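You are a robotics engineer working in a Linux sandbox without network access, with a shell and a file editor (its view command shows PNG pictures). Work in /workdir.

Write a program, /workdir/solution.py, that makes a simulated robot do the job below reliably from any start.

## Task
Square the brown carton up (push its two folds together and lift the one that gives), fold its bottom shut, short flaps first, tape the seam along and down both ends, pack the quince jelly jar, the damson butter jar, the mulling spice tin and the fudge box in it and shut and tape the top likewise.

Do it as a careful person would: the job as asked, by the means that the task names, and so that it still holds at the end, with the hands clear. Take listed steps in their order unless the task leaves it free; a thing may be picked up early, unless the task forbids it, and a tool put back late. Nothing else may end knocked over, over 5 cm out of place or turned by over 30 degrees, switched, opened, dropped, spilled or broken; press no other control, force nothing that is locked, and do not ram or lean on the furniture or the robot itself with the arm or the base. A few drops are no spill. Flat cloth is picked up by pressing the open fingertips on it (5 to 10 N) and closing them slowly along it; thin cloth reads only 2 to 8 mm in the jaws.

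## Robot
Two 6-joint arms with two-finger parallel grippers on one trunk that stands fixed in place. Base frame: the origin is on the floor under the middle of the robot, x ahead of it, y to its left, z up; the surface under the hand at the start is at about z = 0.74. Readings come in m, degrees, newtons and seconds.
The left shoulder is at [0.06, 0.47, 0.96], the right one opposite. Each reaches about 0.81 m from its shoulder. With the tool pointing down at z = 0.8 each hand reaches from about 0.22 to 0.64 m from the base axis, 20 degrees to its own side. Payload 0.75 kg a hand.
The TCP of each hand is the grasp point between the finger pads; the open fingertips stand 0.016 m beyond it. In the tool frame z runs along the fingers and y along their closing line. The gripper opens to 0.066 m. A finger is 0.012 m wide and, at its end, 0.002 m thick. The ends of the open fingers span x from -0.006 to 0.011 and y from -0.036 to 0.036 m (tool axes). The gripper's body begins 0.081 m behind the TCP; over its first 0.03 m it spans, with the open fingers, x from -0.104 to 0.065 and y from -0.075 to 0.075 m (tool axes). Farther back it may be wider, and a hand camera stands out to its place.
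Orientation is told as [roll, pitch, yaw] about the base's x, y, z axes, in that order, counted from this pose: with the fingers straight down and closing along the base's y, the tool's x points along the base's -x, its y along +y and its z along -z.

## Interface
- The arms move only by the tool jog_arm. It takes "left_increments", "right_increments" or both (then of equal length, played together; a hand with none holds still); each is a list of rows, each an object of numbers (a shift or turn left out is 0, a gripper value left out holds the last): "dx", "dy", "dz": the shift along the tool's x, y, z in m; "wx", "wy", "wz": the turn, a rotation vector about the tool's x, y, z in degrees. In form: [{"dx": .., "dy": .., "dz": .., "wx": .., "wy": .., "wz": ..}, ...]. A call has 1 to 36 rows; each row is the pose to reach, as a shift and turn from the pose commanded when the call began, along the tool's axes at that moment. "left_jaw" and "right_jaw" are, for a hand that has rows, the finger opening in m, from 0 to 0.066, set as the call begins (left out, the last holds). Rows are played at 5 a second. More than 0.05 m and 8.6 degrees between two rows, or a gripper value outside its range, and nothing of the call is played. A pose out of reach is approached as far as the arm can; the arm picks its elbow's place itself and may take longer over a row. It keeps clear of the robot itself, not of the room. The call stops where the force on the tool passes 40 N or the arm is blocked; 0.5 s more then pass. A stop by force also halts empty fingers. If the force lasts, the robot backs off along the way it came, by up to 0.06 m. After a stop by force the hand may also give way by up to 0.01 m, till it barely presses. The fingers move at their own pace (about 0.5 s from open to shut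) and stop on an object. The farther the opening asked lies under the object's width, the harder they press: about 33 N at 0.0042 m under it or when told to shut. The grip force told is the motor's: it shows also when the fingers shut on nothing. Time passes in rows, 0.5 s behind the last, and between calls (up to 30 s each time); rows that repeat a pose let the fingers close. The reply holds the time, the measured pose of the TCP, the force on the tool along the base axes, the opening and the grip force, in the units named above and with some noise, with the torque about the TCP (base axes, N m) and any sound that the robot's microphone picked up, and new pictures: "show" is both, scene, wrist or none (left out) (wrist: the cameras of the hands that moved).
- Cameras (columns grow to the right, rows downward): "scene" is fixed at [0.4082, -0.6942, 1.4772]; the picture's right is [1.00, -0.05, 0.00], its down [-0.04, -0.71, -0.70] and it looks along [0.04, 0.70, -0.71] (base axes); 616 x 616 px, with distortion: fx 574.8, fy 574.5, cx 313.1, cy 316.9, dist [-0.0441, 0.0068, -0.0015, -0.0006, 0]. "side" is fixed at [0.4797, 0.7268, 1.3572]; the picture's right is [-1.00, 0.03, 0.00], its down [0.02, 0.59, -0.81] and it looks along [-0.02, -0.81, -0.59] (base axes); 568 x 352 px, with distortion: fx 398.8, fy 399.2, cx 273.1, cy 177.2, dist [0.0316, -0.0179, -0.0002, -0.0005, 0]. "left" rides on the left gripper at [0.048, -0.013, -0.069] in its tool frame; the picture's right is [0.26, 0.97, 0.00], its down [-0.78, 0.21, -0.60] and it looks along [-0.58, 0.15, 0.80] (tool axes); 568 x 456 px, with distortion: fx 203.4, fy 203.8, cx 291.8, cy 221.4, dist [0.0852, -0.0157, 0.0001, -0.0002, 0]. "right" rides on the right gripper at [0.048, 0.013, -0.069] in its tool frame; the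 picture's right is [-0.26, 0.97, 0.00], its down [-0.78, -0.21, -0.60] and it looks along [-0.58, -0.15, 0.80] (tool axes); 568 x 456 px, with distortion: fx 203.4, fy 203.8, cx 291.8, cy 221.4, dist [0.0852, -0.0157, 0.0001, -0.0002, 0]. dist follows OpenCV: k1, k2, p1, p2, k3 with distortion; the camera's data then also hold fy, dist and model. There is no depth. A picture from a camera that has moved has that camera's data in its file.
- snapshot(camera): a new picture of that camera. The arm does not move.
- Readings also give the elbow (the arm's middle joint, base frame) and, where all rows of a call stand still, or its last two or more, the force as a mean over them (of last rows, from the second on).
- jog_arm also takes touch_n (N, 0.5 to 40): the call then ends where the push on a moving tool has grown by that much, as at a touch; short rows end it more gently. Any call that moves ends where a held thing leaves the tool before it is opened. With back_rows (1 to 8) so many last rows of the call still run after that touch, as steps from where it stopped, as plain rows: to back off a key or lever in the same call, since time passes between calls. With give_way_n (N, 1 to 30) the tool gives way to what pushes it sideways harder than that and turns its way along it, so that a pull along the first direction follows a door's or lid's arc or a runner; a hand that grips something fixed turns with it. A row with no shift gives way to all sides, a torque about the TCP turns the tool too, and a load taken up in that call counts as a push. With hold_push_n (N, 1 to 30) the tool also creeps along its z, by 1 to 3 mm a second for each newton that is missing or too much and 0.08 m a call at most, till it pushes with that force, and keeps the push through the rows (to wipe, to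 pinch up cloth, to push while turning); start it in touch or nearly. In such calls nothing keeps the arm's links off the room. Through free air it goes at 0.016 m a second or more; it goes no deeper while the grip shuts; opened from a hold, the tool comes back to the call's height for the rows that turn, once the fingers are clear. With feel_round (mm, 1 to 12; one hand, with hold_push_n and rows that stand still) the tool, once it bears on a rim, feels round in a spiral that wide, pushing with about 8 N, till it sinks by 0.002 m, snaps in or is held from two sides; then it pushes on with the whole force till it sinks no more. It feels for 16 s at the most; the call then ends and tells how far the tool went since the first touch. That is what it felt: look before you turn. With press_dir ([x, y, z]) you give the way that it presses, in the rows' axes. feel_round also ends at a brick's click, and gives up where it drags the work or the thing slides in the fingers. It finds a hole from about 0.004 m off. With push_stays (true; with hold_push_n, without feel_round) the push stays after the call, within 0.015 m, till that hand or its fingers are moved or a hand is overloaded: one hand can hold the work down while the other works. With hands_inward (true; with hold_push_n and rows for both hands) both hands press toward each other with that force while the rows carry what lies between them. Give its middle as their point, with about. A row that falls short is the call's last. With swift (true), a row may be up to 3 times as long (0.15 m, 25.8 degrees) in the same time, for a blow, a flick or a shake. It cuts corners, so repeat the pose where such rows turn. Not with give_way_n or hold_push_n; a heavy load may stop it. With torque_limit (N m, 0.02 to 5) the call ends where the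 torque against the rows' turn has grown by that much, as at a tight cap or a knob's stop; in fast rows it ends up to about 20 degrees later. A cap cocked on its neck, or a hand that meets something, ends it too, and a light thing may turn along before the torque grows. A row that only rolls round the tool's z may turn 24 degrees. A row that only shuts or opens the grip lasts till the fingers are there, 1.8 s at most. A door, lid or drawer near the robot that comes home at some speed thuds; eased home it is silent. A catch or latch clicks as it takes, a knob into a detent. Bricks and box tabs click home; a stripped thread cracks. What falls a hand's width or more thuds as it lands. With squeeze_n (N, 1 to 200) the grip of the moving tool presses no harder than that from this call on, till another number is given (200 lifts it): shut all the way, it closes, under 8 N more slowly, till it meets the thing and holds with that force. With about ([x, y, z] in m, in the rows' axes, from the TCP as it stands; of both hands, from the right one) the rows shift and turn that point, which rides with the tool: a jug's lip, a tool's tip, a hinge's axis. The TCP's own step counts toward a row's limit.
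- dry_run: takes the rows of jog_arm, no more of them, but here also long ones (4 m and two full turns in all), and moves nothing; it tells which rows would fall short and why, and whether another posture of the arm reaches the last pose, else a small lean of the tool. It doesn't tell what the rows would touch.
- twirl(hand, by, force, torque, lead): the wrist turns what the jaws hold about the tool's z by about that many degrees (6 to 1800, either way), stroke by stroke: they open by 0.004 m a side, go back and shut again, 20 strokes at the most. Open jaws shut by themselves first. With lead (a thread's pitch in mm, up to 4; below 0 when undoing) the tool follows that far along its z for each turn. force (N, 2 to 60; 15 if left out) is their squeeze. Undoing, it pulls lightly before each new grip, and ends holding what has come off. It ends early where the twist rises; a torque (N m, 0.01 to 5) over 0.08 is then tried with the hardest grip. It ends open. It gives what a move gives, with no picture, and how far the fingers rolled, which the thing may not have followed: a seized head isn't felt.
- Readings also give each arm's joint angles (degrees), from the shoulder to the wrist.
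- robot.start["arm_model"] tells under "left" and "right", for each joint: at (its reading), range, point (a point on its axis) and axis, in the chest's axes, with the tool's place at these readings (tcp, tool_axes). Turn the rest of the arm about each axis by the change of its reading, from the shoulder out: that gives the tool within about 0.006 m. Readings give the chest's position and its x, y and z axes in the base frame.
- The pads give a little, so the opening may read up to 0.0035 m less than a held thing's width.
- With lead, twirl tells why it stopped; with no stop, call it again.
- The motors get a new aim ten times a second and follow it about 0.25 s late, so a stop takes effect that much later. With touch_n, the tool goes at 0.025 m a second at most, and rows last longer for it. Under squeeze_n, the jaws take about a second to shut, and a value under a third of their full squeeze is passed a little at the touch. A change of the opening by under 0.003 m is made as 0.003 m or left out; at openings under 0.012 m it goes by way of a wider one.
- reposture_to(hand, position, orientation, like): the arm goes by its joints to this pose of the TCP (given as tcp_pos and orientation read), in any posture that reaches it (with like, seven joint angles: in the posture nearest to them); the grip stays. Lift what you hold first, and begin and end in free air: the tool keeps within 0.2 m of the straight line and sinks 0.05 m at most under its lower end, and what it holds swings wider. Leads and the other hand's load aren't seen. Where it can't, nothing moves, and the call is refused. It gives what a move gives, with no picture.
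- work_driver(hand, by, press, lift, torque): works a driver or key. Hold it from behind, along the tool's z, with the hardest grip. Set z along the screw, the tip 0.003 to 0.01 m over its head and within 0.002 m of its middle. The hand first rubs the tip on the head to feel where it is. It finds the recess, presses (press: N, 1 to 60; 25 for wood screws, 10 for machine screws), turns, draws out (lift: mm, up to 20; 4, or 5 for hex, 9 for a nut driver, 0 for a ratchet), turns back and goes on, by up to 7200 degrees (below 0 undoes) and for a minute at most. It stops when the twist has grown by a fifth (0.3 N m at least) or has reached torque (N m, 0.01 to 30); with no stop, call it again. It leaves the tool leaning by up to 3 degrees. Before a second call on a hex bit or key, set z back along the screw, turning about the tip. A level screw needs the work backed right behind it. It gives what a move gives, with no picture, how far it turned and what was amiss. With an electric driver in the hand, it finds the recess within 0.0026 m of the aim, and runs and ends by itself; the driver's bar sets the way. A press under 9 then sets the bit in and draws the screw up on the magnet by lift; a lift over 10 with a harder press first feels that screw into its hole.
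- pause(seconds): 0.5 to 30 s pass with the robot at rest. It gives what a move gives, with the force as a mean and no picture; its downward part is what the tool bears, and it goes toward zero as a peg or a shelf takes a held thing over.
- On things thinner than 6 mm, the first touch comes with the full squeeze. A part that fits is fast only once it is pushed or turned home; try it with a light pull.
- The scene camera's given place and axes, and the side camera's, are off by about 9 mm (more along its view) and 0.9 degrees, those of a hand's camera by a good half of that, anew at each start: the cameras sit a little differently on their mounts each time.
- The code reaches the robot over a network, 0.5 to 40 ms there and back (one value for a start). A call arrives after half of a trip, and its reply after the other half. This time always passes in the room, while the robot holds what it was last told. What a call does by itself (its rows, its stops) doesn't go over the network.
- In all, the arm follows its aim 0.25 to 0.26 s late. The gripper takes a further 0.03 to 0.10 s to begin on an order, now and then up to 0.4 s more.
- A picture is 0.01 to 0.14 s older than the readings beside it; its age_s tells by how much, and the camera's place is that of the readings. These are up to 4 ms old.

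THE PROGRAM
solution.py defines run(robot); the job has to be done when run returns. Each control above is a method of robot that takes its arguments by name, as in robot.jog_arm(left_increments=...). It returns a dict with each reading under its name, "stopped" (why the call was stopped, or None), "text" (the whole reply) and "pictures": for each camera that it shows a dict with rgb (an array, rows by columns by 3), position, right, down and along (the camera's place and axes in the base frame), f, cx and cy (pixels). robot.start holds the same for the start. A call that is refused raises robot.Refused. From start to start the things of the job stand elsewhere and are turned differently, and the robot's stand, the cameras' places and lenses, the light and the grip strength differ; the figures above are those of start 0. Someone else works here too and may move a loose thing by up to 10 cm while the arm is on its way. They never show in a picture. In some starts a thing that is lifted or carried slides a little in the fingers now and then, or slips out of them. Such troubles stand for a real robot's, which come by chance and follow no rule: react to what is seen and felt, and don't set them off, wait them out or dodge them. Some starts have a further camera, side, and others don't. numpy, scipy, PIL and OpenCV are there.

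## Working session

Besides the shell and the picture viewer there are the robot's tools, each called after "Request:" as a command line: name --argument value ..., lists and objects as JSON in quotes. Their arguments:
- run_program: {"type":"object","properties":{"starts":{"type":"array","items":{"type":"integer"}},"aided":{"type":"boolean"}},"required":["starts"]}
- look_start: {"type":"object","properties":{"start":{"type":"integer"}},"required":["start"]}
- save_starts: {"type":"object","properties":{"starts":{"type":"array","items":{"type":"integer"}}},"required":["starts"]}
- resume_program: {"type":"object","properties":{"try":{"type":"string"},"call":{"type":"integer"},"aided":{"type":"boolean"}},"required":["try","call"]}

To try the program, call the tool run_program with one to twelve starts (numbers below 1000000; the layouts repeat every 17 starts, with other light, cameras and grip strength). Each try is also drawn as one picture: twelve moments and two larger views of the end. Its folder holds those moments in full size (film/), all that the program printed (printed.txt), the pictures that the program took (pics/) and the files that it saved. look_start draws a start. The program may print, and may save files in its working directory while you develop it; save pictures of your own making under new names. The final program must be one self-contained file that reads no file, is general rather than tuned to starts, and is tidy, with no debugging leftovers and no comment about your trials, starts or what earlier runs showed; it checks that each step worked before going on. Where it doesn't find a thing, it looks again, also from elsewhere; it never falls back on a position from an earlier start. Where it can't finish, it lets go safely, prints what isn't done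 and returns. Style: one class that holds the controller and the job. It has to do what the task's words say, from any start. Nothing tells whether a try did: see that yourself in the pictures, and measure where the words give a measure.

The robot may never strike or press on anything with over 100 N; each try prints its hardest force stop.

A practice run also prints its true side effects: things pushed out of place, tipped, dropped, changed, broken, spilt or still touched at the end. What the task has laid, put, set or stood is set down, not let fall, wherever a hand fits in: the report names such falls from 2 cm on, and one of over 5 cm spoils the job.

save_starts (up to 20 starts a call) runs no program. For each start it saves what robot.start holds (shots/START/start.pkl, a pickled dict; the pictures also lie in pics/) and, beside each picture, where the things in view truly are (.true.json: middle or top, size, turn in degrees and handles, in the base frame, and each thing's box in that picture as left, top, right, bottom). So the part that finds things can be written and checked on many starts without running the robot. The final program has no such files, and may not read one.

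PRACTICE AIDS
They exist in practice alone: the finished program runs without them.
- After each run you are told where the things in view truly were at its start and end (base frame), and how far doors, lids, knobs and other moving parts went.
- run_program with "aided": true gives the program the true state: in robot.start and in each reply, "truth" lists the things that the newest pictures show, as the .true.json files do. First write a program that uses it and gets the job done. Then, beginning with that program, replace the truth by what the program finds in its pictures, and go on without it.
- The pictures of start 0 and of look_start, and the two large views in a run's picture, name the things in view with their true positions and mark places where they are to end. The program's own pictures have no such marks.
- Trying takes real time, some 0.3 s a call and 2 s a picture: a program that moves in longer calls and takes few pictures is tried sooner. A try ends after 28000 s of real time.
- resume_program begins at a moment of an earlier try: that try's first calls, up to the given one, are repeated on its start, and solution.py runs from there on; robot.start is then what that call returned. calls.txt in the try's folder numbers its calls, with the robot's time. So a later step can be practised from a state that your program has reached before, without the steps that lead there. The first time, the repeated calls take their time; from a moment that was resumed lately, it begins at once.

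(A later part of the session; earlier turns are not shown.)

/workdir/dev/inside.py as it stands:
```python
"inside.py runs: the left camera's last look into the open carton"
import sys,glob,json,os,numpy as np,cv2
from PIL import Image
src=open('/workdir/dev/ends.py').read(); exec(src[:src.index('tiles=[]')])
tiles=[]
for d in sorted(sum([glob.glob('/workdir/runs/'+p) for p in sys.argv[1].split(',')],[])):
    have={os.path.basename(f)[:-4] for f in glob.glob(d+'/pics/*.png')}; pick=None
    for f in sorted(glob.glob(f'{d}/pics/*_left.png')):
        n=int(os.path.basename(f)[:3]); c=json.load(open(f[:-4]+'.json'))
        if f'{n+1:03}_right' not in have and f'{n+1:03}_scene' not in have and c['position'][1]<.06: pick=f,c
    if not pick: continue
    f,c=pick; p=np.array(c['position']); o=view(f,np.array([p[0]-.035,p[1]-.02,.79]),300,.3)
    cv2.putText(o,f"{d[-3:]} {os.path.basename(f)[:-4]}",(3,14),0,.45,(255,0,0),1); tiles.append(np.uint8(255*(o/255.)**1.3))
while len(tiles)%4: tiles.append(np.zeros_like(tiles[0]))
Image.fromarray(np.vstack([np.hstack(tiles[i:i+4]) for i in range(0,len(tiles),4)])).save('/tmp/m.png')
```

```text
truly, at the start (base frame, m): brown carton middle [0.37, -0.24, 0.742], turned -90.0 degrees; quince jelly jar middle [0.421, 0.183, 0.784], turned -115.0 degrees; brown carton inside top [0.325, -0.24, 0.818], turned -90.0 degrees; damson butter jar middle [0.375, 0.106, 0.784], turned -115.0 degrees; mulling spice tin middle [0.335, 0.234, 0.773], turned -129.0 degrees; fudge box middle [0.289, 0.157, 0.766], turned -118.0 degrees; preserves board middle [0.355, 0.17, 0.744], turned -121.0 degrees; brown carton left bottom flap middle [0.285, -0.205, 0.748], turned to 0.0 degrees (shut 90.0, open 0.0); brown carton left wall middle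 [0.37, -0.205, 0.748], turned to 2.0 degrees (shut 90.0, open 0.0); brown carton front bottom flap middle [0.281, -0.24, 0.742], turned to 0.0 degrees (shut 90.0, open 0.0); brown carton left top flap middle [0.455, -0.205, 0.748], turned to 0.0 degrees (shut 90.0, open 0.0); brown carton front top flap middle [0.459, -0.24, 0.742], turned to 0.0 degrees (shut 90.0, open 0.0); brown carton back bottom flap middle [0.281, -0.39, 0.751], turned to 0.0 degrees (shut 90.0, open 0.0); brown carton back wall middle [0.37, -0.39, 0.751], turned to 178.0 degrees (shut 90.0, open 0.0); brown carton right bottom flap middle [0.285, -0.425, 0.744], turned to -0.0 degrees (shut 90.0, open 0.0); brown carton right wall middle [0.37, -0.425, 0.744], turned to 2.0 degrees (shut 90.0, open 0.0)
truly, at the end (base frame, m): brown carton middle [0.341, -0.223, 0.792], turned 146.0 degrees; preserves board middle [0.355, 0.17, 0.744], turned -121.0 degrees; brown carton right top flap middle [0.324, -0.119, 0.839], turned to 90.0 degrees (shut 90.0, open 0.0); brown carton left top flap middle [0.446, -0.201, 0.839], turned to 90.0 degrees (shut 90.0, open 0.0); brown carton right wall middle [0.292, -0.097, 0.792], turned to 90.5 degrees (shut 90.0, open 0.0); brown carton left wall middle [0.477, -0.223, 0.792], turned to 90.5 degrees (shut 90.0, open 0.0); brown carton back top flap middle [0.407, -0.129, 0.843], turned to 90.3 degrees (shut 90.0, open 0.0); brown carton front top flap middle [0.363, -0.192, 0.843], turned to 90.3 degrees (shut 90.0, open 0.0); brown carton back wall middle [0.429, -0.097, 0.792], turned to 89.5 degrees (shut 90.0, open 0.0); carton leaflet middle [0.713, -0.296, 0.873], turned -81.0 degrees; red tape gun middle [0.438, -0.672, 0.769], turned -19.0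 degrees
truly, parts that move: brown carton left bottom flap turns from 90 (shut) to 0 (open) degrees: 0 at the start, 0 to 105.2 on the way, 89.7 at the end; brown carton left wall turns from 90 (shut) to 0 (open) degrees: 2 at the start, 2 to 135 on the way, 90.5 at the end; brown carton front bottom flap turns from 90 (shut) to 0 (open) degrees: 0 at the start, -6.6 to 90.3 on the way, 90 at the end; brown carton left top flap turns from 90 (shut) to 0 (open) degrees: 0 at the start, -1.9 to 101.4 on the way, 90 at the end; brown carton front top flap turns from 90 (shut) to 0 (open) degrees: 0 at the start, -110.2 to 90.3 on the way, 90.3 at the end; brown carton back bottom flap turns from 90 (shut) to 0 (open) degrees: 0 at the start, -1.4 to 90.3 on the way, 90 at the end; brown carton back wall turns from 90 (shut) to 0 (open) degrees: 178 at the start, 45 to 178 on the way, 89.5 at the end; brown carton right bottom flap turns from 90 (shut) to 0 (open) degrees: -0 at the start, -0 to 107.4 on the way, 89.7 at the end
The carton is packed, shut and taped.

start 555: the program ran to its end; ended at 592 s after 515 calls; force stops 0; side effects: none; picture: runs/098_start555/film.png
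truly, at the start (base frame, m): brown carton middle [0.42, -0.04, 0.742], turned -90.0 degrees; quince jelly jar middle [0.421, 0.304, 0.784], turned 176.0 degrees; brown carton inside top [0.375, -0.04, 0.818], turned -90.0 degrees; damson butter jar middle [0.333, 0.32, 0.784], turned 176.0 degrees; mulling spice tin middle [0.439, 0.402, 0.773], turned 162.0 degrees; fudge box middle [0.351, 0.418, 0.766], turned 173.0 degrees; preserves board middle [0.386, 0.361, 0.744], turned 170.0 degrees; brown carton left bottom flap middle [0.335, -0.005, 0.748], turned to 0.0 degrees (shut 90.0, open 0.0); brown carton front bottom flap middle [0.331, -0.04, 0.742], turned to 0.0 degrees (shut 90.0, open 0.0); brown carton left wall middle [0.42, -0.005, 0.748], turned to 2.0 degrees (shut 90.0, open 0.0); brown carton back bottom flap middle [0.331, -0.19, 0.751], turned to 0.0 degrees (shut 90.0, open 0.0); brown carton back wall middle [0.42, -0.19, 0.751], turned to 178.0 degrees (shut 90.0, open 0.0); brown carton right bottom flap middle [0.335, -0.225, 0.744], turned to -0.0 degrees (shut 90.0, open 0.0); brown carton left top flap middle [0.505, -0.005, 0.748], turned to 0.0 degrees (shut 90.0, open 0.0); brown carton front top flap middle [0.509, -0.04, 0.742], turned to 0.0 degrees (shut 90.0, open 0.0); brown carton right wall middle [0.42, -0.225, 0.744], turned to 2.0 degrees (shut 90.0, open 0.0)
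truly, at the end (base frame, m): brown carton middle [0.348, -0.219, 0.792], turned 148.0 degrees; red tape gun middle [0.464, -0.391, 0.769], turned -4.0 degrees; brown carton right top flap middle [0.326, -0.113, 0.839], turned to 90.0 degrees (shut 90.0, open 0.0); brown carton left top flap middle [0.449, -0.193, 0.839], turned to 90.0 degrees (shut 90.0, open 0.0); brown carton right wall middle [0.293, -0.093, 0.792], turned to 88.8 degrees (shut 90.0, open 0.0); brown carton left wall middle [0.482, -0.213, 0.792], turned to 88.8 degrees (shut 90.0, open 0.0); brown carton back top flap middle [0.407, -0.12, 0.843], turned to 90.3 degrees (shut 90.0, open 0.0); brown carton front top flap middle [0.368, -0.187, 0.843], turned to 90.3 degrees (shut 90.0, open 0.0); brown carton back wall middle [0.428, -0.088, 0.792], turned to 91.2 degrees (shut 90.0, open 0.0); preserves board middle [0.386, 0.361, 0.744], turned 170.0 degrees
truly, parts that move: brown carton left bottom flap turns from 90 (shut) to 0 (open) degrees: 0 at the start, 0 to 107.5 on the way, 89.7 at the end; brown carton front bottom flap turns from 90 (shut) to 0 (open) degrees: 0 at the start, -4.7 to 90.3 on the way, 90 at the end; brown carton left wall turns from 90 (shut) to 0 (open) degrees: 2 at the start, 2 to 135 on the way, 88.8 at the end; brown carton back bottom flap turns from 90 (shut) to 0 (open) degrees: 0 at the start, -1.5 to 90.3 on the way, 90 at the end; brown carton back wall turns from 90 (shut) to 0 (open) degrees: 178 at the start, 45 to 178 on the way, 91.2 at the end; brown carton right bottom flap turns from 90 (shut) to 0 (open) degrees: -0 at the start, -0 to 110 on the way, 89.7 at the end; brown carton left top flap turns from 90 (shut) to 0 (open) degrees: 0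 at the start, -2.2 to 101.8 on the way, 90 at the end; brown carton front top flap turns from 90 (shut) to 0 (open) degrees: 0 at the start, -111.4 to 90.3 on the way, 90.3 at the end
The carton is packed, shut and taped.

start 556: the program ran to its end; ended at 675 s after 595 calls; force stops 0; side effects: none; picture: runs/098_start556/film.png
truly, at the start (base frame, m): brown carton middle [0.37, -0.19, 0.742], turned -90.0 degrees; quince jelly jar middle [0.354, 0.142, 0.784], turned 107.0 degrees; brown carton inside top [0.325, -0.19, 0.818], turned -90.0 degrees; damson butter jar middle [0.336, 0.23, 0.784], turned 107.0 degrees; mulling spice tin middle [0.452, 0.161, 0.773], turned 93.0 degrees; fudge box middle [0.434, 0.25, 0.766], turned 104.0 degrees; preserves board middle [0.394, 0.196, 0.744], turned 101.0 degrees; brown carton left wall middle [0.37, -0.155, 0.748], turned to 2.0 degrees (shut 90.0, open 0.0); brown carton left bottom flap middle [0.285, -0.155, 0.748], turned to 0.0 degrees (shut 90.0, open 0.0); brown carton front bottom flap middle [0.281, -0.19, 0.742], turned to 0.0 degrees (shut 90.0, open 0.0); brown carton left top flap middle [0.455, -0.155, 0.748], turned to 0.0 degrees (shut 90.0, open 0.0); brown carton front top flap middle [0.459, -0.19, 0.742], turned to 0.0 degrees (shut 90.0, open 0.0); brown carton back wall middle [0.37, -0.34, 0.751], turned to 178.0 degrees (shut 90.0, open 0.0); brown carton back bottom flap middle [0.281, -0.34, 0.751], turned to 0.0 degrees (shut 90.0, open 0.0); brown carton back top flap middle [0.459, -0.34, 0.751], turned to 0.0 degrees (shut 90.0, open 0.0); brown carton right wall middle [0.37, -0.375, 0.744], turned to 2.0 degrees (shut 90.0, open 0.0)
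truly, at the end (base frame, m): brown carton middle [0.349, -0.221, 0.792], turned 149.0 degrees; brown carton left top flap middle [0.451, -0.193, 0.839], turned to 90.0 degrees (shut 90.0, open 0.0); brown carton right top flap middle [0.326, -0.116, 0.839], turned to 90.0 degrees (shut 90.0, open 0.0); preserves board middle [0.394, 0.196, 0.744], turned 101.0 degrees; brown carton left wall middle [0.484, -0.213, 0.792], turned to 88.9 degrees (shut 90.0, open 0.0); brown carton right wall middle [0.293, -0.096, 0.792], turned to 88.9 degrees (shut 90.0, open 0.0); brown carton front top flap middle [0.369, -0.188, 0.843], turned to 90.2 degrees (shut 90.0, open 0.0); brown carton back top flap middle [0.407, -0.121, 0.843], turned to 90.3 degrees (shut 90.0, open 0.0); red tape gun middle [0.42, -0.611, 0.769], turned -9.0 degrees; brown carton back wall middle [0.427, -0.088, 0.792], turned to 91.1 degrees (shut 90.0, open 0.0); carton leaflet middle [0.695, -0.234, 0.873], turned -98.0 degrees
truly, parts that move: brown carton left wall turns from 90 (shut) to 0 (open) degrees: 2 at the start, 2 to 135 on the way, 88.9 at the end; brown carton left bottom flap turns from 90 (shut) to 0 (open) degrees: 0 at the start, 0 to 106.4 on the way, 89.7 at the end; brown carton front bottom flap turns from 90 (shut) to 0 (open) degrees: 0 at the start, -4.5 to 90.3 on the way, 90 at the end; brown carton left top flap turns from 90 (shut) to 0 (open) degrees: 0 at the start, -2.2 to 102 on the way, 90 at the end; brown carton front top flap turns from 90 (shut) to 0 (open) degrees: 0 at the start, -115.4 to 90.3 on the way, 90.2 at the end; brown carton back wall turns from 90 (shut) to 0 (open) degrees: 178 at the start, 45 to 178 on the way, 91.1 at the end; brown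 carton back bottom flap turns from 90 (shut) to 0 (open) degrees: 0 at the start, -1.5 to 90.3 on the way, 89.9 at the end; brown carton back top flap turns from 90 (shut) to 0 (open) degrees: 0 at the start, -109.2 to 90.3 on the way, 90.3 at the end
The carton is packed, shut and taped.

start 557: the program ran to its end; ended at 674 s after 566 calls; force stops 0; side effects: none; picture: runs/098_start557/film.png
truly, at the start (base frame, m): brown carton middle [0.37, -0.24, 0.742], turned -90.0 degrees; quince jelly jar middle [0.508, 0.187, 0.784], turned -89.0 degrees; brown carton inside top [0.325, -0.24, 0.818], turned -90.0 degrees; damson butter jar middle [0.5, 0.097, 0.784], turned -89.0 degrees; mulling spice tin middle [0.409, 0.196, 0.773], turned -103.0 degrees; fudge box middle [0.401, 0.106, 0.766], turned -92.0 degrees; brown carton back wall middle [0.37, -0.39, 0.751], turned to 178.0 degrees (shut 90.0, open 0.0); brown carton back top flap middle [0.459, -0.39, 0.751], turned to 0.0 degrees (shut 90.0, open 0.0); brown carton front top flap middle [0.459, -0.24, 0.742], turned to 0.0 degrees (shut 90.0, open 0.0); brown carton left wall middle [0.37, -0.205, 0.748], turned to 2.0 degrees (shut 90.0, open 0.0); brown carton left top flap middle [0.455, -0.205, 0.748], turned to 0.0 degrees (shut 90.0, open 0.0); brown carton back bottom flap middle [0.281, -0.39, 0.751], turned to 0.0 degrees (shut 90.0, open 0.0); preserves board middle [0.454, 0.146, 0.744], turned -95.0 degrees; brown carton front bottom flap middle [0.281, -0.24, 0.742], turned to 0.0 degrees (shut 90.0, open 0.0); brown carton left bottom flap middle [0.285, -0.205, 0.748], turned to 0.0 degrees (shut 90.0, open 0.0); carton leaflet middle [0.636, -0.181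, 0.873], turned -89.0 degrees
truly, at the end (base frame, m): brown carton middle [0.349, -0.215, 0.792], turned 148.0 degrees; brown carton left top flap middle [0.453, -0.189, 0.839], turned to 90.0 degrees (shut 90.0, open 0.0); brown carton right top flap middle [0.328, -0.111, 0.839], turned to 90.0 degrees (shut 90.0, open 0.0); brown carton left wall middle [0.485, -0.21, 0.792], turned to 90.1 degrees (shut 90.0, open 0.0); preserves board middle [0.454, 0.146, 0.744], turned -95.0 degrees; brown carton right wall middle [0.296, -0.09, 0.792], turned to 90.1 degrees (shut 90.0, open 0.0); brown carton front top flap middle [0.37, -0.183, 0.843], turned to 90.2 degrees (shut 90.0, open 0.0); brown carton back top flap middle [0.411, -0.117, 0.843], turned to 90.3 degrees (shut 90.0, open 0.0); brown carton back wall middle [0.431, -0.085, 0.792], turned to 89.9 degrees (shut 90.0, open 0.0); carton leaflet middle [0.638, -0.181, 0.873], turned -89.0 degrees; red tape gun middle [0.448, -0.673, 0.769], turned -12.0 degrees
truly, parts that move: brown carton back wall turns from 90 (shut) to 0 (open) degrees: 178 at the start, 45 to 178 on the way, 89.9 at the end; brown carton back top flap turns from 90 (shut) to 0 (open) degrees: 0 at the start, -110.7 to 90.3 on the way, 90.3 at the end; brown carton front top flap turns from 90 (shut) to 0 (open) degrees: 0 at the start, -113.7 to 90.3 on the way, 90.2 at the end; brown carton left wall turns from 90 (shut) to 0 (open) degrees: 2 at the start, 2 to 135 on the way, 90.1 at the end; brown carton left top flap turns from 90 (shut) to 0 (open) degrees: 0 at the start, -2.2 to 105.8 on the way, 90 at the end; brown carton back bottom flap turns from 90 (shut) to 0 (open) degrees: 0 at the start, -1.5 to 90.3 on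 the way, 90 at the end; brown carton front bottom flap turns from 90 (shut) to 0 (open) degrees: 0 at the start, -5.4 to 90.3 on the way, 89.9 at the end; brown carton left bottom flap turns from 90 (shut) to 0 (open) degrees: 0 at the start, 0 to 107.2 on the way, 89.7 at the end
The carton is packed, shut and taped.

start 558: the program ran to its end; ended at 676 s after 576 calls; force stops 0; side effects: none; picture: runs/098_start558/film.png
truly, at the start (base frame, m): brown carton middle [0.47, -0.14, 0.742], turned -90.0 degrees; quince jelly jar middle [0.399, 0.205, 0.784], turned 94.0 degrees; brown carton inside top [0.425, -0.14, 0.818], turned -90.0 degrees; damson butter jar middle [0.402, 0.295, 0.784], turned 94.0 degrees; mulling spice tin middle [0.499, 0.202, 0.773], turned 80.0 degrees; fudge box middle [0.502, 0.292, 0.766], turned 91.0 degrees; preserves board middle [0.45, 0.249, 0.744], turned 88.0 degrees; brown carton left bottom flap middle [0.385, -0.105, 0.748], turned to 0.0 degrees (shut 90.0, open 0.0); brown carton front bottom flap middle [0.381, -0.14, 0.742], turned to 0.0 degrees (shut 90.0, open 0.0); brown carton left wall middle [0.47, -0.105, 0.748], turned to 2.0 degrees (shut 90.0, open 0.0); brown carton back bottom flap middle [0.381, -0.29, 0.751], turned to 0.0 degrees (shut 90.0, open 0.0); brown carton left top flap middle [0.555, -0.105, 0.748], turned to 0.0 degrees (shut 90.0, open 0.0); brown carton right bottom flap middle [0.385, -0.325, 0.744], turned to -0.0 degrees (shut 90.0, open 0.0); brown carton back wall middle [0.47, -0.29, 0.751], turned to 178.0 degrees (shut 90.0, open 0.0); brown carton front top flap middle [0.559, -0.14, 0.742], turned to 0.0 degrees (shut 90.0, open 0.0)
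truly, at the end (base frame, m): brown carton middle [0.354, -0.19, 0.792], turned 147.0 degrees; brown carton left top flap middle [0.456, -0.165, 0.839], turned to 90.0 degrees (shut 90.0, open 0.0); brown carton right top flap middle [0.333, -0.084, 0.839], turned to 90.0 degrees (shut 90.0, open 0.0); brown carton left wall middle [0.489, -0.185, 0.792], turned to 89.0 degrees (shut 90.0, open 0.0); brown carton right wall middle [0.301, -0.064, 0.792], turned to 89.0 degrees (shut 90.0, open 0.0); brown carton front top flap middle [0.375, -0.158, 0.844], turned to 89.3 degrees (shut 90.0, open 0.0); brown carton back top flap middle [0.415, -0.092, 0.843], turned to 90.3 degrees (shut 90.0, open 0.0); red tape gun middle [0.54, -0.567, 0.769], turned 8.0 degrees; preserves board middle [0.45, 0.249, 0.744], turned 88.0 degrees; brown carton back wall middle [0.435, -0.06, 0.792], turned to 91.0 degrees (shut 90.0, open 0.0)
truly, parts that move: brown carton left bottom flap turns from 90 (shut) to 0 (open) degrees: 0 at the start, 0 to 102.6 on the way, 89.7 at the end; brown carton front bottom flap turns from 90 (shut) to 0 (open) degrees: 0 at the start, -6 to 90.3 on the way, 90 at the end; brown carton left wall turns from 90 (shut) to 0 (open) degrees: 2 at the start, 2 to 135 on the way, 89 at the end; brown carton back bottom flap turns from 90 (shut) to 0 (open) degrees: 0 at the start, -1.5 to 90.3 on the way, 89.9 at the end; brown carton left top flap turns from 90 (shut) to 0 (open) degrees: 0 at the start, -1.7 to 100.6 on the way, 90 at the end; brown carton right bottom flap turns from 90 (shut) to 0 (open) degrees: -0 at the start, -0 to 109 on the way, 89.7 at the end; brown carton back wall turns from 90 (shut) to 0 (open) degrees: 178 at the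 start, 45 to 178 on the way, 91 at the end; brown carton front top flap turns from 90 (shut) to 0 (open) degrees: 0 at the start, -113.4 to 90.3 on the way, 89.3 at the end
Trying again, as the spice tin is no longer under the hand
The carton is packed, shut and taped.

start 559: the program ran to its end; ended at 623 s after 553 calls; force stops 0; side effects: none; picture: runs/098_start559/film.png
truly, at the start (base frame, m): brown carton middle [0.37, -0.09, 0.742], turned -90.0 degrees; quince jelly jar middle [0.442, 0.271, 0.784], turned 91.0 degrees; brown carton inside top [0.325, -0.09, 0.818], turned -90.0 degrees; damson butter jar middle [0.45, 0.36, 0.784], turned 91.0 degrees; mulling spice tin middle [0.542, 0.262, 0.773], turned 77.0 degrees; fudge box middle [0.55, 0.351, 0.766], turned 88.0 degrees; brown carton left wall middle [0.37, -0.055, 0.748], turned to 2.0 degrees (shut 90.0, open 0.0); brown carton left bottom flap middle [0.285, -0.055, 0.748], turned to 0.0 degrees (shut 90.0, open 0.0); brown carton front bottom flap middle [0.281, -0.09, 0.742], turned to 0.0 degrees (shut 90.0, open 0.0); brown carton left top flap middle [0.455, -0.055, 0.748], turned to 0.0 degrees (shut 90.0, open 0.0); brown carton front top flap middle [0.459, -0.09, 0.742], turned to 0.0 degrees (shut 90.0, open 0.0); brown carton back wall middle [0.37, -0.24, 0.751], turned to 178.0 degrees (shut 90.0, open 0.0); brown carton back bottom flap middle [0.281, -0.24, 0.751], turned to 0.0 degrees (shut 90.0, open 0.0); brown carton back top flap middle [0.459, -0.24, 0.751], turned to 0.0 degrees (shut 90.0, open 0.0); brown carton right wall middle [0.37, -0.275, 0.744], turned to 2.0 degrees (shut 90.0, open 0.0); brown carton right bottom flap middle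 [0.285, -0.275, 0.744], turned to -0.0 degrees (shut 90.0, open 0.0)
truly, at the end (base frame, m): brown carton middle [0.347, -0.216, 0.792], turned 147.0 degrees; red tape gun middle [0.464, -0.538, 0.769], turned -21.0 degrees; brown carton right top flap middle [0.328, -0.111, 0.839], turned to 90.0 degrees (shut 90.0, open 0.0); brown carton left top flap middle [0.451, -0.192, 0.839], turned to 90.0 degrees (shut 90.0, open 0.0); brown carton right wall middle [0.296, -0.09, 0.792], turned to 89.5 degrees (shut 90.0, open 0.0); brown carton back top flap middle [0.41, -0.119, 0.843], turned to 90.3 degrees (shut 90.0, open 0.0); brown carton left wall middle [0.483, -0.213, 0.792], turned to 89.5 degrees (shut 90.0, open 0.0); brown carton front top flap middle [0.368, -0.184, 0.843], turned to 90.3 degrees (shut 90.0, open 0.0); brown carton back wall middle [0.431, -0.087, 0.792], turned to 90.5 degrees (shut 90.0, open 0.0); preserves board middle [0.496, 0.311, 0.744], turned 85.0 degrees; carton leaflet middle [0.7, -0.033, 0.873], turned -72.0 degrees
truly, parts that move: brown carton left wall turns from 90 (shut) to 0 (open) degrees: 2 at the start, 2 to 135 on the way, 89.5 at the end; brown carton left bottom flap turns from 90 (shut) to 0 (open) degrees: 0 at the start, 0 to 105.8 on the way, 89.7 at the end; brown carton front bottom flap turns from 90 (shut) to 0 (open) degrees: 0 at the start, -6 to 90.3 on the way, 90 at the end; brown carton left top flap turns from 90 (shut) to 0 (open) degrees: 0 at the start, -2.3 to 102.7 on the way, 90 at the end; brown carton front top flap turns from 90 (shut) to 0 (open) degrees: 0 at the start, -108.1 to 90.3 on the way, 90.3 at the end; brown carton back wall turns from 90 (shut) to 0 (open) degrees: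 178 at the start, 45 to 178 on the way, 90.5 at the end; brown carton back bottom flap turns from 90 (shut) to 0 (open) degrees: 0 at the start, -1.5 to 90.3 on the way, 90 at the end; brown carton back top flap turns from 90 (shut) to 0 (open) degrees: 0 at the start, -108.9 to 90.3 on the way, 90.3 at the end
Trying again, as the spice tin slipped out of the fingers
Trying again, as the tape gun slipped out of the fingers
The carton is packed, shut and taped.
```

```bash
cd /workdir/dev; cat ends.py | head -40; python3 ends.py "098_*" near,top; cp /tmp/m.png /tmp/m_ends.png; python3 inside.py "098_*"; cp /tmp/m.png /tmp/m_in.png
```

```text
"ends.py runs which: views of the carton's ends from a final run's own pictures (virtual pinhole aimed at the carton)"
import sys,glob,json,re,numpy as np,cv2
from PIL import Image
def view(png,target,size=300,span=.34):
    c=json.load(open(png[:-4]+'.json')); im=np.array(Image.open(png).convert('RGB'))
    p=np.array(c['position']); R=np.array([c['right'],c['down'],c['along']])
    d=target-p; dist=np.linalg.norm(d); z=d/dist; x=np.cross(z,[0,0,1]); x/=np.linalg.norm(x); y=np.cross(z,x)
    u,v=np.meshgrid(np.linspace(-.5,.5,size)*span,np.linspace(-.4,.4,int(size*.8))*span)
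    pts=(d+u[...,None]*x+v[...,None]*y)@R.T
    K=np.array([[c['f'],0,c['cx']],[0,c['fy'],c['cy']],[0,0,1]])
    px=cv2.projectPoints(pts.reshape(-1,3),np.zeros(3),np.zeros(3),K,np.array(c['dist'],float))[0].reshape(*u.shape,2).astype(np.float32)
    px[pts[...,2]<0.02]=-9
    o=cv2.remap(im,px[...,0],px[...,1],cv2.INTER_CUBIC); return np.uint8(255*(o/255.)**.6)
tiles=[]
for d in sorted(sum([glob.glob('/workdir/runs/'+p) for p in sys.argv[1].split(',')],[])):
    pics={n:sorted(glob.glob(f'{d}/pics/*_{n}.png')) for n in ('left','right','scene','side')}
    pos=lambda f:np.array(json.load(open(f[:-4]+'.json'))['position'])
    for w in sys.argv[2].split(','):
        T=np.array([.39,-.145,.79])
        if w=='near': f=pics['left'][-1]
        elif w=='far': f=pics['right'][-2]
        elif w=='scene': f=pics['scene'][-1]
        elif w=='top': f=pics['right'][-1]
        o=view(f,T); cv2.putText(o,f"{d[-3:]} {w} {f.split('/')[-1][:-4]}",(3,14),0,.45,(0,0,255),1); tiles.append(o)
n=min(4,len(tiles))
while len(tiles)%n: tiles.append(np.zeros_like(tiles[0]))
Image.fromarray(np.vstack([np.hstack(tiles[i:i+n]) for i in range(0,len(tiles),n)])).save('/tmp/m.png')
```

View /tmp/m_ends.png

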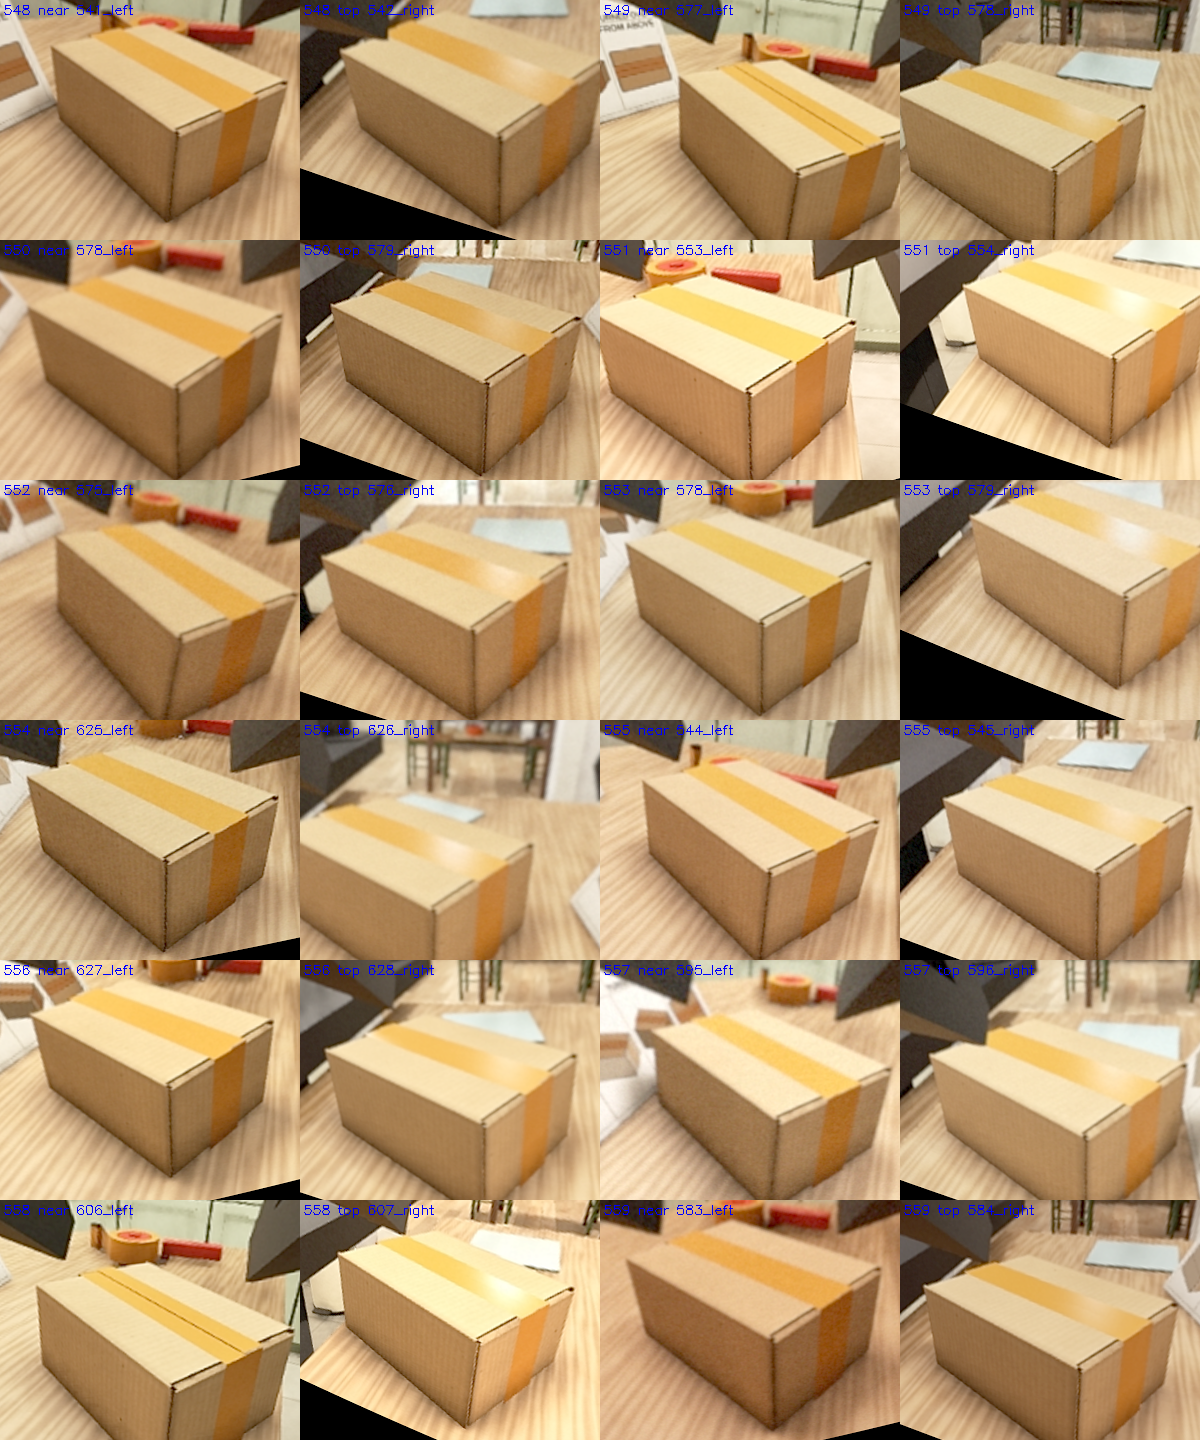

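View /tmp/m_in.png

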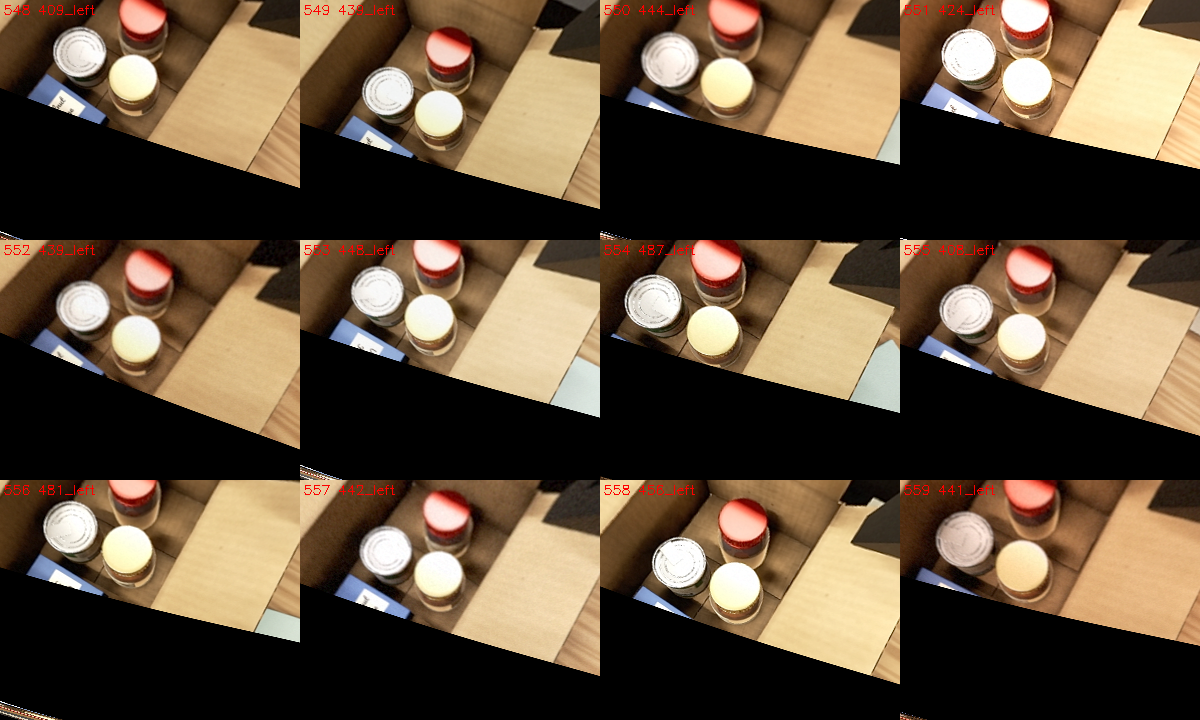

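Request:
run_program --starts '[560,561,562,563,564,565,566,567,568,569,570,571]'

```text
start 560: the program ran to its end; ended at 663 s after 553 calls; force stops 0; side effects: none; picture: runs/099_start560/film.png
truly, at the start (base frame, m): brown carton middle [0.37, -0.19, 0.742], turned -90.0 degrees; quince jelly jar middle [0.45, 0.175, 0.784], turned -84.0 degrees; brown carton inside top [0.325, -0.19, 0.818], turned -90.0 degrees; damson butter jar middle [0.45, 0.085, 0.784], turned -84.0 degrees; mulling spice tin middle [0.35, 0.175, 0.773], turned -98.0 degrees; fudge box middle [0.35, 0.085, 0.766], turned -87.0 degrees; brown carton left bottom flap middle [0.285, -0.155, 0.748], turned to 0.0 degrees (shut 90.0, open 0.0); brown carton left wall middle [0.37, -0.155, 0.748], turned to 2.0 degrees (shut 90.0, open 0.0); brown carton front bottom flap middle [0.281, -0.19, 0.742], turned to 0.0 degrees (shut 90.0, open 0.0); brown carton left top flap middle [0.455, -0.155, 0.748], turned to 0.0 degrees (shut 90.0, open 0.0); brown carton front top flap middle [0.459, -0.19, 0.742], turned to 0.0 degrees (shut 90.0, open 0.0); preserves board middle [0.4, 0.13, 0.744], turned -90.0 degrees; brown carton back bottom flap middle [0.281, -0.34, 0.751], turned to 0.0 degrees (shut 90.0, open 0.0); brown carton back wall middle [0.37, -0.34, 0.751], turned to 178.0 degrees (shut 90.0, open 0.0); brown carton back top flap middle [0.459, -0.34, 0.751], turned to 0.0 degrees (shut 90.0, open 0.0); carton leaflet middle [0.692, -0.17, 0.873], turned -81.0 degrees
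truly, at the end (base frame, m): brown carton middle [0.346, -0.204, 0.792], turned 146.0 degrees; preserves board middle [0.4, 0.13, 0.744], turned -90.0 degrees; brown carton left top flap middle [0.45, -0.181, 0.839], turned to 90.0 degrees (shut 90.0, open 0.0); brown carton right top flap middle [0.328, -0.098, 0.839], turned to 90.0 degrees (shut 90.0, open 0.0); brown carton left wall middle [0.482, -0.202, 0.792], turned to 89.5 degrees (shut 90.0, open 0.0); brown carton right wall middle [0.296, -0.077, 0.792], turned to 89.5 degrees (shut 90.0, open 0.0); brown carton front top flap middle [0.368, -0.172, 0.843], turned to 89.7 degrees (shut 90.0, open 0.0); brown carton back top flap middle [0.41, -0.108, 0.843], turned to 90.3 degrees (shut 90.0, open 0.0); red tape gun middle [0.459, -0.606, 0.769], turned -9.0 degrees; brown carton back wall middle [0.432, -0.076, 0.792], turned to 90.5 degrees (shut 90.0, open 0.0); carton leaflet middle [0.692, -0.17, 0.873], turned -81.0 degrees
truly, parts that move: brown carton left bottom flap turns from 90 (shut) to 0 (open) degrees: 0 at the start, 0 to 104.8 on the way, 89.7 at the end; brown carton left wall turns from 90 (shut) to 0 (open) degrees: 2 at the start, 2 to 135 on the way, 89.5 at the end; brown carton front bottom flap turns from 90 (shut) to 0 (open) degrees: 0 at the start, -5.5 to 90.3 on the way, 89.9 at the end; brown carton left top flap turns from 90 (shut) to 0 (open) degrees: 0 at the start, -2.2 to 101.4 on the way, 90 at the end; brown carton front top flap turns from 90 (shut) to 0 (open) degrees: 0 at the start, -112.2 to 90.3 on the way, 89.7 at the end; brown carton back bottom flap turns from 90 (shut) to 0 (open) degrees: 0 at the start, -1 to 90.3 on the way, 89.9 at the end; brown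 carton back wall turns from 90 (shut) to 0 (open) degrees: 178 at the start, 45 to 178 on the way, 90.5 at the end; brown carton back top flap turns from 90 (shut) to 0 (open) degrees: 0 at the start, -110.8 to 90.3 on the way, 90.3 at the end
The carton is packed, shut and taped.

start 561: the program ran to its end; ended at 636 s after 534 calls; force stops 0; side effects: none; picture: runs/099_start561/film.png
truly, at the start (base frame, m): brown carton middle [0.47, -0.14, 0.742], turned -90.0 degrees; quince jelly jar middle [0.616, 0.315, 0.784], turned -86.0 degrees; brown carton inside top [0.425, -0.14, 0.818], turned -90.0 degrees; damson butter jar middle [0.614, 0.225, 0.784], turned -86.0 degrees; mulling spice tin middle [0.516, 0.318, 0.773], turned -100.0 degrees; fudge box middle [0.514, 0.228, 0.766], turned -89.0 degrees; brown carton left bottom flap middle [0.385, -0.105, 0.748], turned to 0.0 degrees (shut 90.0, open 0.0); brown carton front bottom flap middle [0.381, -0.14, 0.742], turned to 0.0 degrees (shut 90.0, open 0.0); preserves board middle [0.565, 0.272, 0.744], turned -92.0 degrees; brown carton left wall middle [0.47, -0.105, 0.748], turned to 2.0 degrees (shut 90.0, open 0.0); brown carton back bottom flap middle [0.381, -0.29, 0.751], turned to 0.0 degrees (shut 90.0, open 0.0); brown carton right bottom flap middle [0.385, -0.325, 0.744], turned to -0.0 degrees (shut 90.0, open 0.0); brown carton back wall middle [0.47, -0.29, 0.751], turned to 178.0 degrees (shut 90.0, open 0.0); brown carton left top flap middle [0.555, -0.105, 0.748], turned to 0.0 degrees (shut 90.0, open 0.0); brown carton front top flap middle [0.559, -0.14, 0.742], turned to 0.0 degrees (shut 90.0, open 0.0); brown carton right wall middle [0.47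, -0.325, 0.744], turned to 2.0 degrees (shut 90.0, open 0.0)
truly, at the end (base frame, m): brown carton middle [0.359, -0.184, 0.792], turned 148.0 degrees; brown carton right top flap middle [0.337, -0.079, 0.839], turned to 90.0 degrees (shut 90.0, open 0.0); brown carton left top flap middle [0.462, -0.157, 0.839], turned to 90.0 degrees (shut 90.0, open 0.0); brown carton right wall middle [0.305, -0.059, 0.792], turned to 89.5 degrees (shut 90.0, open 0.0); brown carton left wall middle [0.494, -0.177, 0.792], turned to 89.5 degrees (shut 90.0, open 0.0); brown carton back top flap middle [0.419, -0.085, 0.843], turned to 90.3 degrees (shut 90.0, open 0.0); brown carton front top flap middle [0.379, -0.151, 0.843], turned to 90.3 degrees (shut 90.0, open 0.0); brown carton back wall middle [0.44, -0.053, 0.792], turned to 90.5 degrees (shut 90.0, open 0.0); red tape gun middle [0.567, -0.566, 0.769], turned -4.0 degrees; preserves board middle [0.565, 0.272, 0.744], turned -92.0 degrees; carton leaflet middle [0.77, -0.075, 0.873], turned -78.0 degrees
truly, parts that move: brown carton left bottom flap turns from 90 (shut) to 0 (open) degrees: 0 at the start, 0 to 106.1 on the way, 89.7 at the end; brown carton front bottom flap turns from 90 (shut) to 0 (open) degrees: 0 at the start, -6.3 to 90.3 on the way, 89.6 at the end; brown carton left wall turns from 90 (shut) to 0 (open) degrees: 2 at the start, 2 to 135 on the way, 89.5 at the end; brown carton back bottom flap turns from 90 (shut) to 0 (open) degrees: 0 at the start, -1.4 to 90.3 on the way, 89.9 at the end; brown carton right bottom flap turns from 90 (shut) to 0 (open) degrees: -0 at the start, -0 to 109 on the way, 89.7 at the end; brown carton back wall turns from 90 (shut) to 0 (open) degrees: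 178 at the start, 45 to 178 on the way, 90.5 at the end; brown carton left top flap turns from 90 (shut) to 0 (open) degrees: 0 at the start, -1.9 to 104.2 on the way, 90 at the end; brown carton front top flap turns from 90 (shut) to 0 (open) degrees: 0 at the start, -111.9 to 90.3 on the way, 90.3 at the end
The carton is packed, shut and taped.

start 562: the program ran to its end; ended at 610 s after 506 calls; force stops 0; side effects: none; picture: runs/099_start562/film.png
truly, at the start (base frame, m): brown carton middle [0.42, -0.14, 0.742], turned -90.0 degrees; quince jelly jar middle [0.458, 0.311, 0.784], turned -83.0 degrees; brown carton inside top [0.375, -0.14, 0.818], turned -90.0 degrees; damson butter jar middle [0.459, 0.221, 0.784], turned -83.0 degrees; mulling spice tin middle [0.358, 0.31, 0.773], turned -97.0 degrees; fudge box middle [0.359, 0.22, 0.766], turned -86.0 degrees; preserves board middle [0.409, 0.265, 0.744], turned -89.0 degrees; brown carton left bottom flap middle [0.335, -0.105, 0.748], turned to 0.0 degrees (shut 90.0, open 0.0); brown carton front bottom flap middle [0.331, -0.14, 0.742], turned to 0.0 degrees (shut 90.0, open 0.0); brown carton left wall middle [0.42, -0.105, 0.748], turned to 2.0 degrees (shut 90.0, open 0.0); brown carton back bottom flap middle [0.331, -0.29, 0.751], turned to 0.0 degrees (shut 90.0, open 0.0); brown carton left top flap middle [0.505, -0.105, 0.748], turned to 0.0 degrees (shut 90.0, open 0.0); brown carton front top flap middle [0.509, -0.14, 0.742], turned to 0.0 degrees (shut 90.0, open 0.0); brown carton back wall middle [0.42, -0.29, 0.751], turned to 178.0 degrees (shut 90.0, open 0.0); brown carton right bottom flap middle [0.335, -0.325, 0.744], turned to -0.0 degrees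 (shut 90.0, open 0.0); brown carton right wall middle [0.42, -0.325, 0.744], turned to 2.0 degrees (shut 90.0, open 0.0)
truly, at the end (base frame, m): brown carton middle [0.346, -0.219, 0.792], turned 147.0 degrees; brown carton right top flap middle [0.325, -0.113, 0.839], turned to 90.0 degrees (shut 90.0, open 0.0); red tape gun middle [0.487, -0.574, 0.769], turned 22.0 degrees; brown carton left top flap middle [0.448, -0.195, 0.839], turned to 90.0 degrees (shut 90.0, open 0.0); brown carton right wall middle [0.293, -0.093, 0.792], turned to 89.1 degrees (shut 90.0, open 0.0); brown carton left wall middle [0.481, -0.215, 0.792], turned to 89.1 degrees (shut 90.0, open 0.0); brown carton back top flap middle [0.407, -0.121, 0.843], turned to 90.3 degrees (shut 90.0, open 0.0); brown carton front top flap middle [0.367, -0.187, 0.843], turned to 90.0 degrees (shut 90.0, open 0.0); brown carton back wall middle [0.428, -0.089, 0.792], turned to 90.9 degrees (shut 90.0, open 0.0); preserves board middle [0.409, 0.265, 0.744], turned -89.0 degrees; carton leaflet middle [0.757, -0.254, 0.873], turned -90.0 degrees
truly, parts that move: brown carton left bottom flap turns from 90 (shut) to 0 (open) degrees: 0 at the start, 0 to 105 on the way, 89.7 at the end; brown carton front bottom flap turns from 90 (shut) to 0 (open) degrees: 0 at the start, -6 to 90.3 on the way, 90 at the end; brown carton left wall turns from 90 (shut) to 0 (open) degrees: 2 at the start, 2 to 135 on the way, 89.1 at the end; brown carton back bottom flap turns from 90 (shut) to 0 (open) degrees: 0 at the start, -1.5 to 90.3 on the way, 89.9 at the end; brown carton left top flap turns from 90 (shut) to 0 (open) degrees: 0 at the start, -2 to 102.5 on the way, 90 at the end; brown carton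 front top flap turns from 90 (shut) to 0 (open) degrees: 0 at the start, -113.7 to 90.3 on the way, 90 at the end; brown carton back wall turns from 90 (shut) to 0 (open) degrees: 178 at the start, 45 to 178 on the way, 90.9 at the end; brown carton right bottom flap turns from 90 (shut) to 0 (open) degrees: -0 at the start, -0 to 108.6 on the way, 89.7 at the end
The carton is packed, shut and taped.

start 563: the program ran to its end; ended at 670 s after 540 calls; force stops 0; side effects: none; picture: runs/099_start563/film.png
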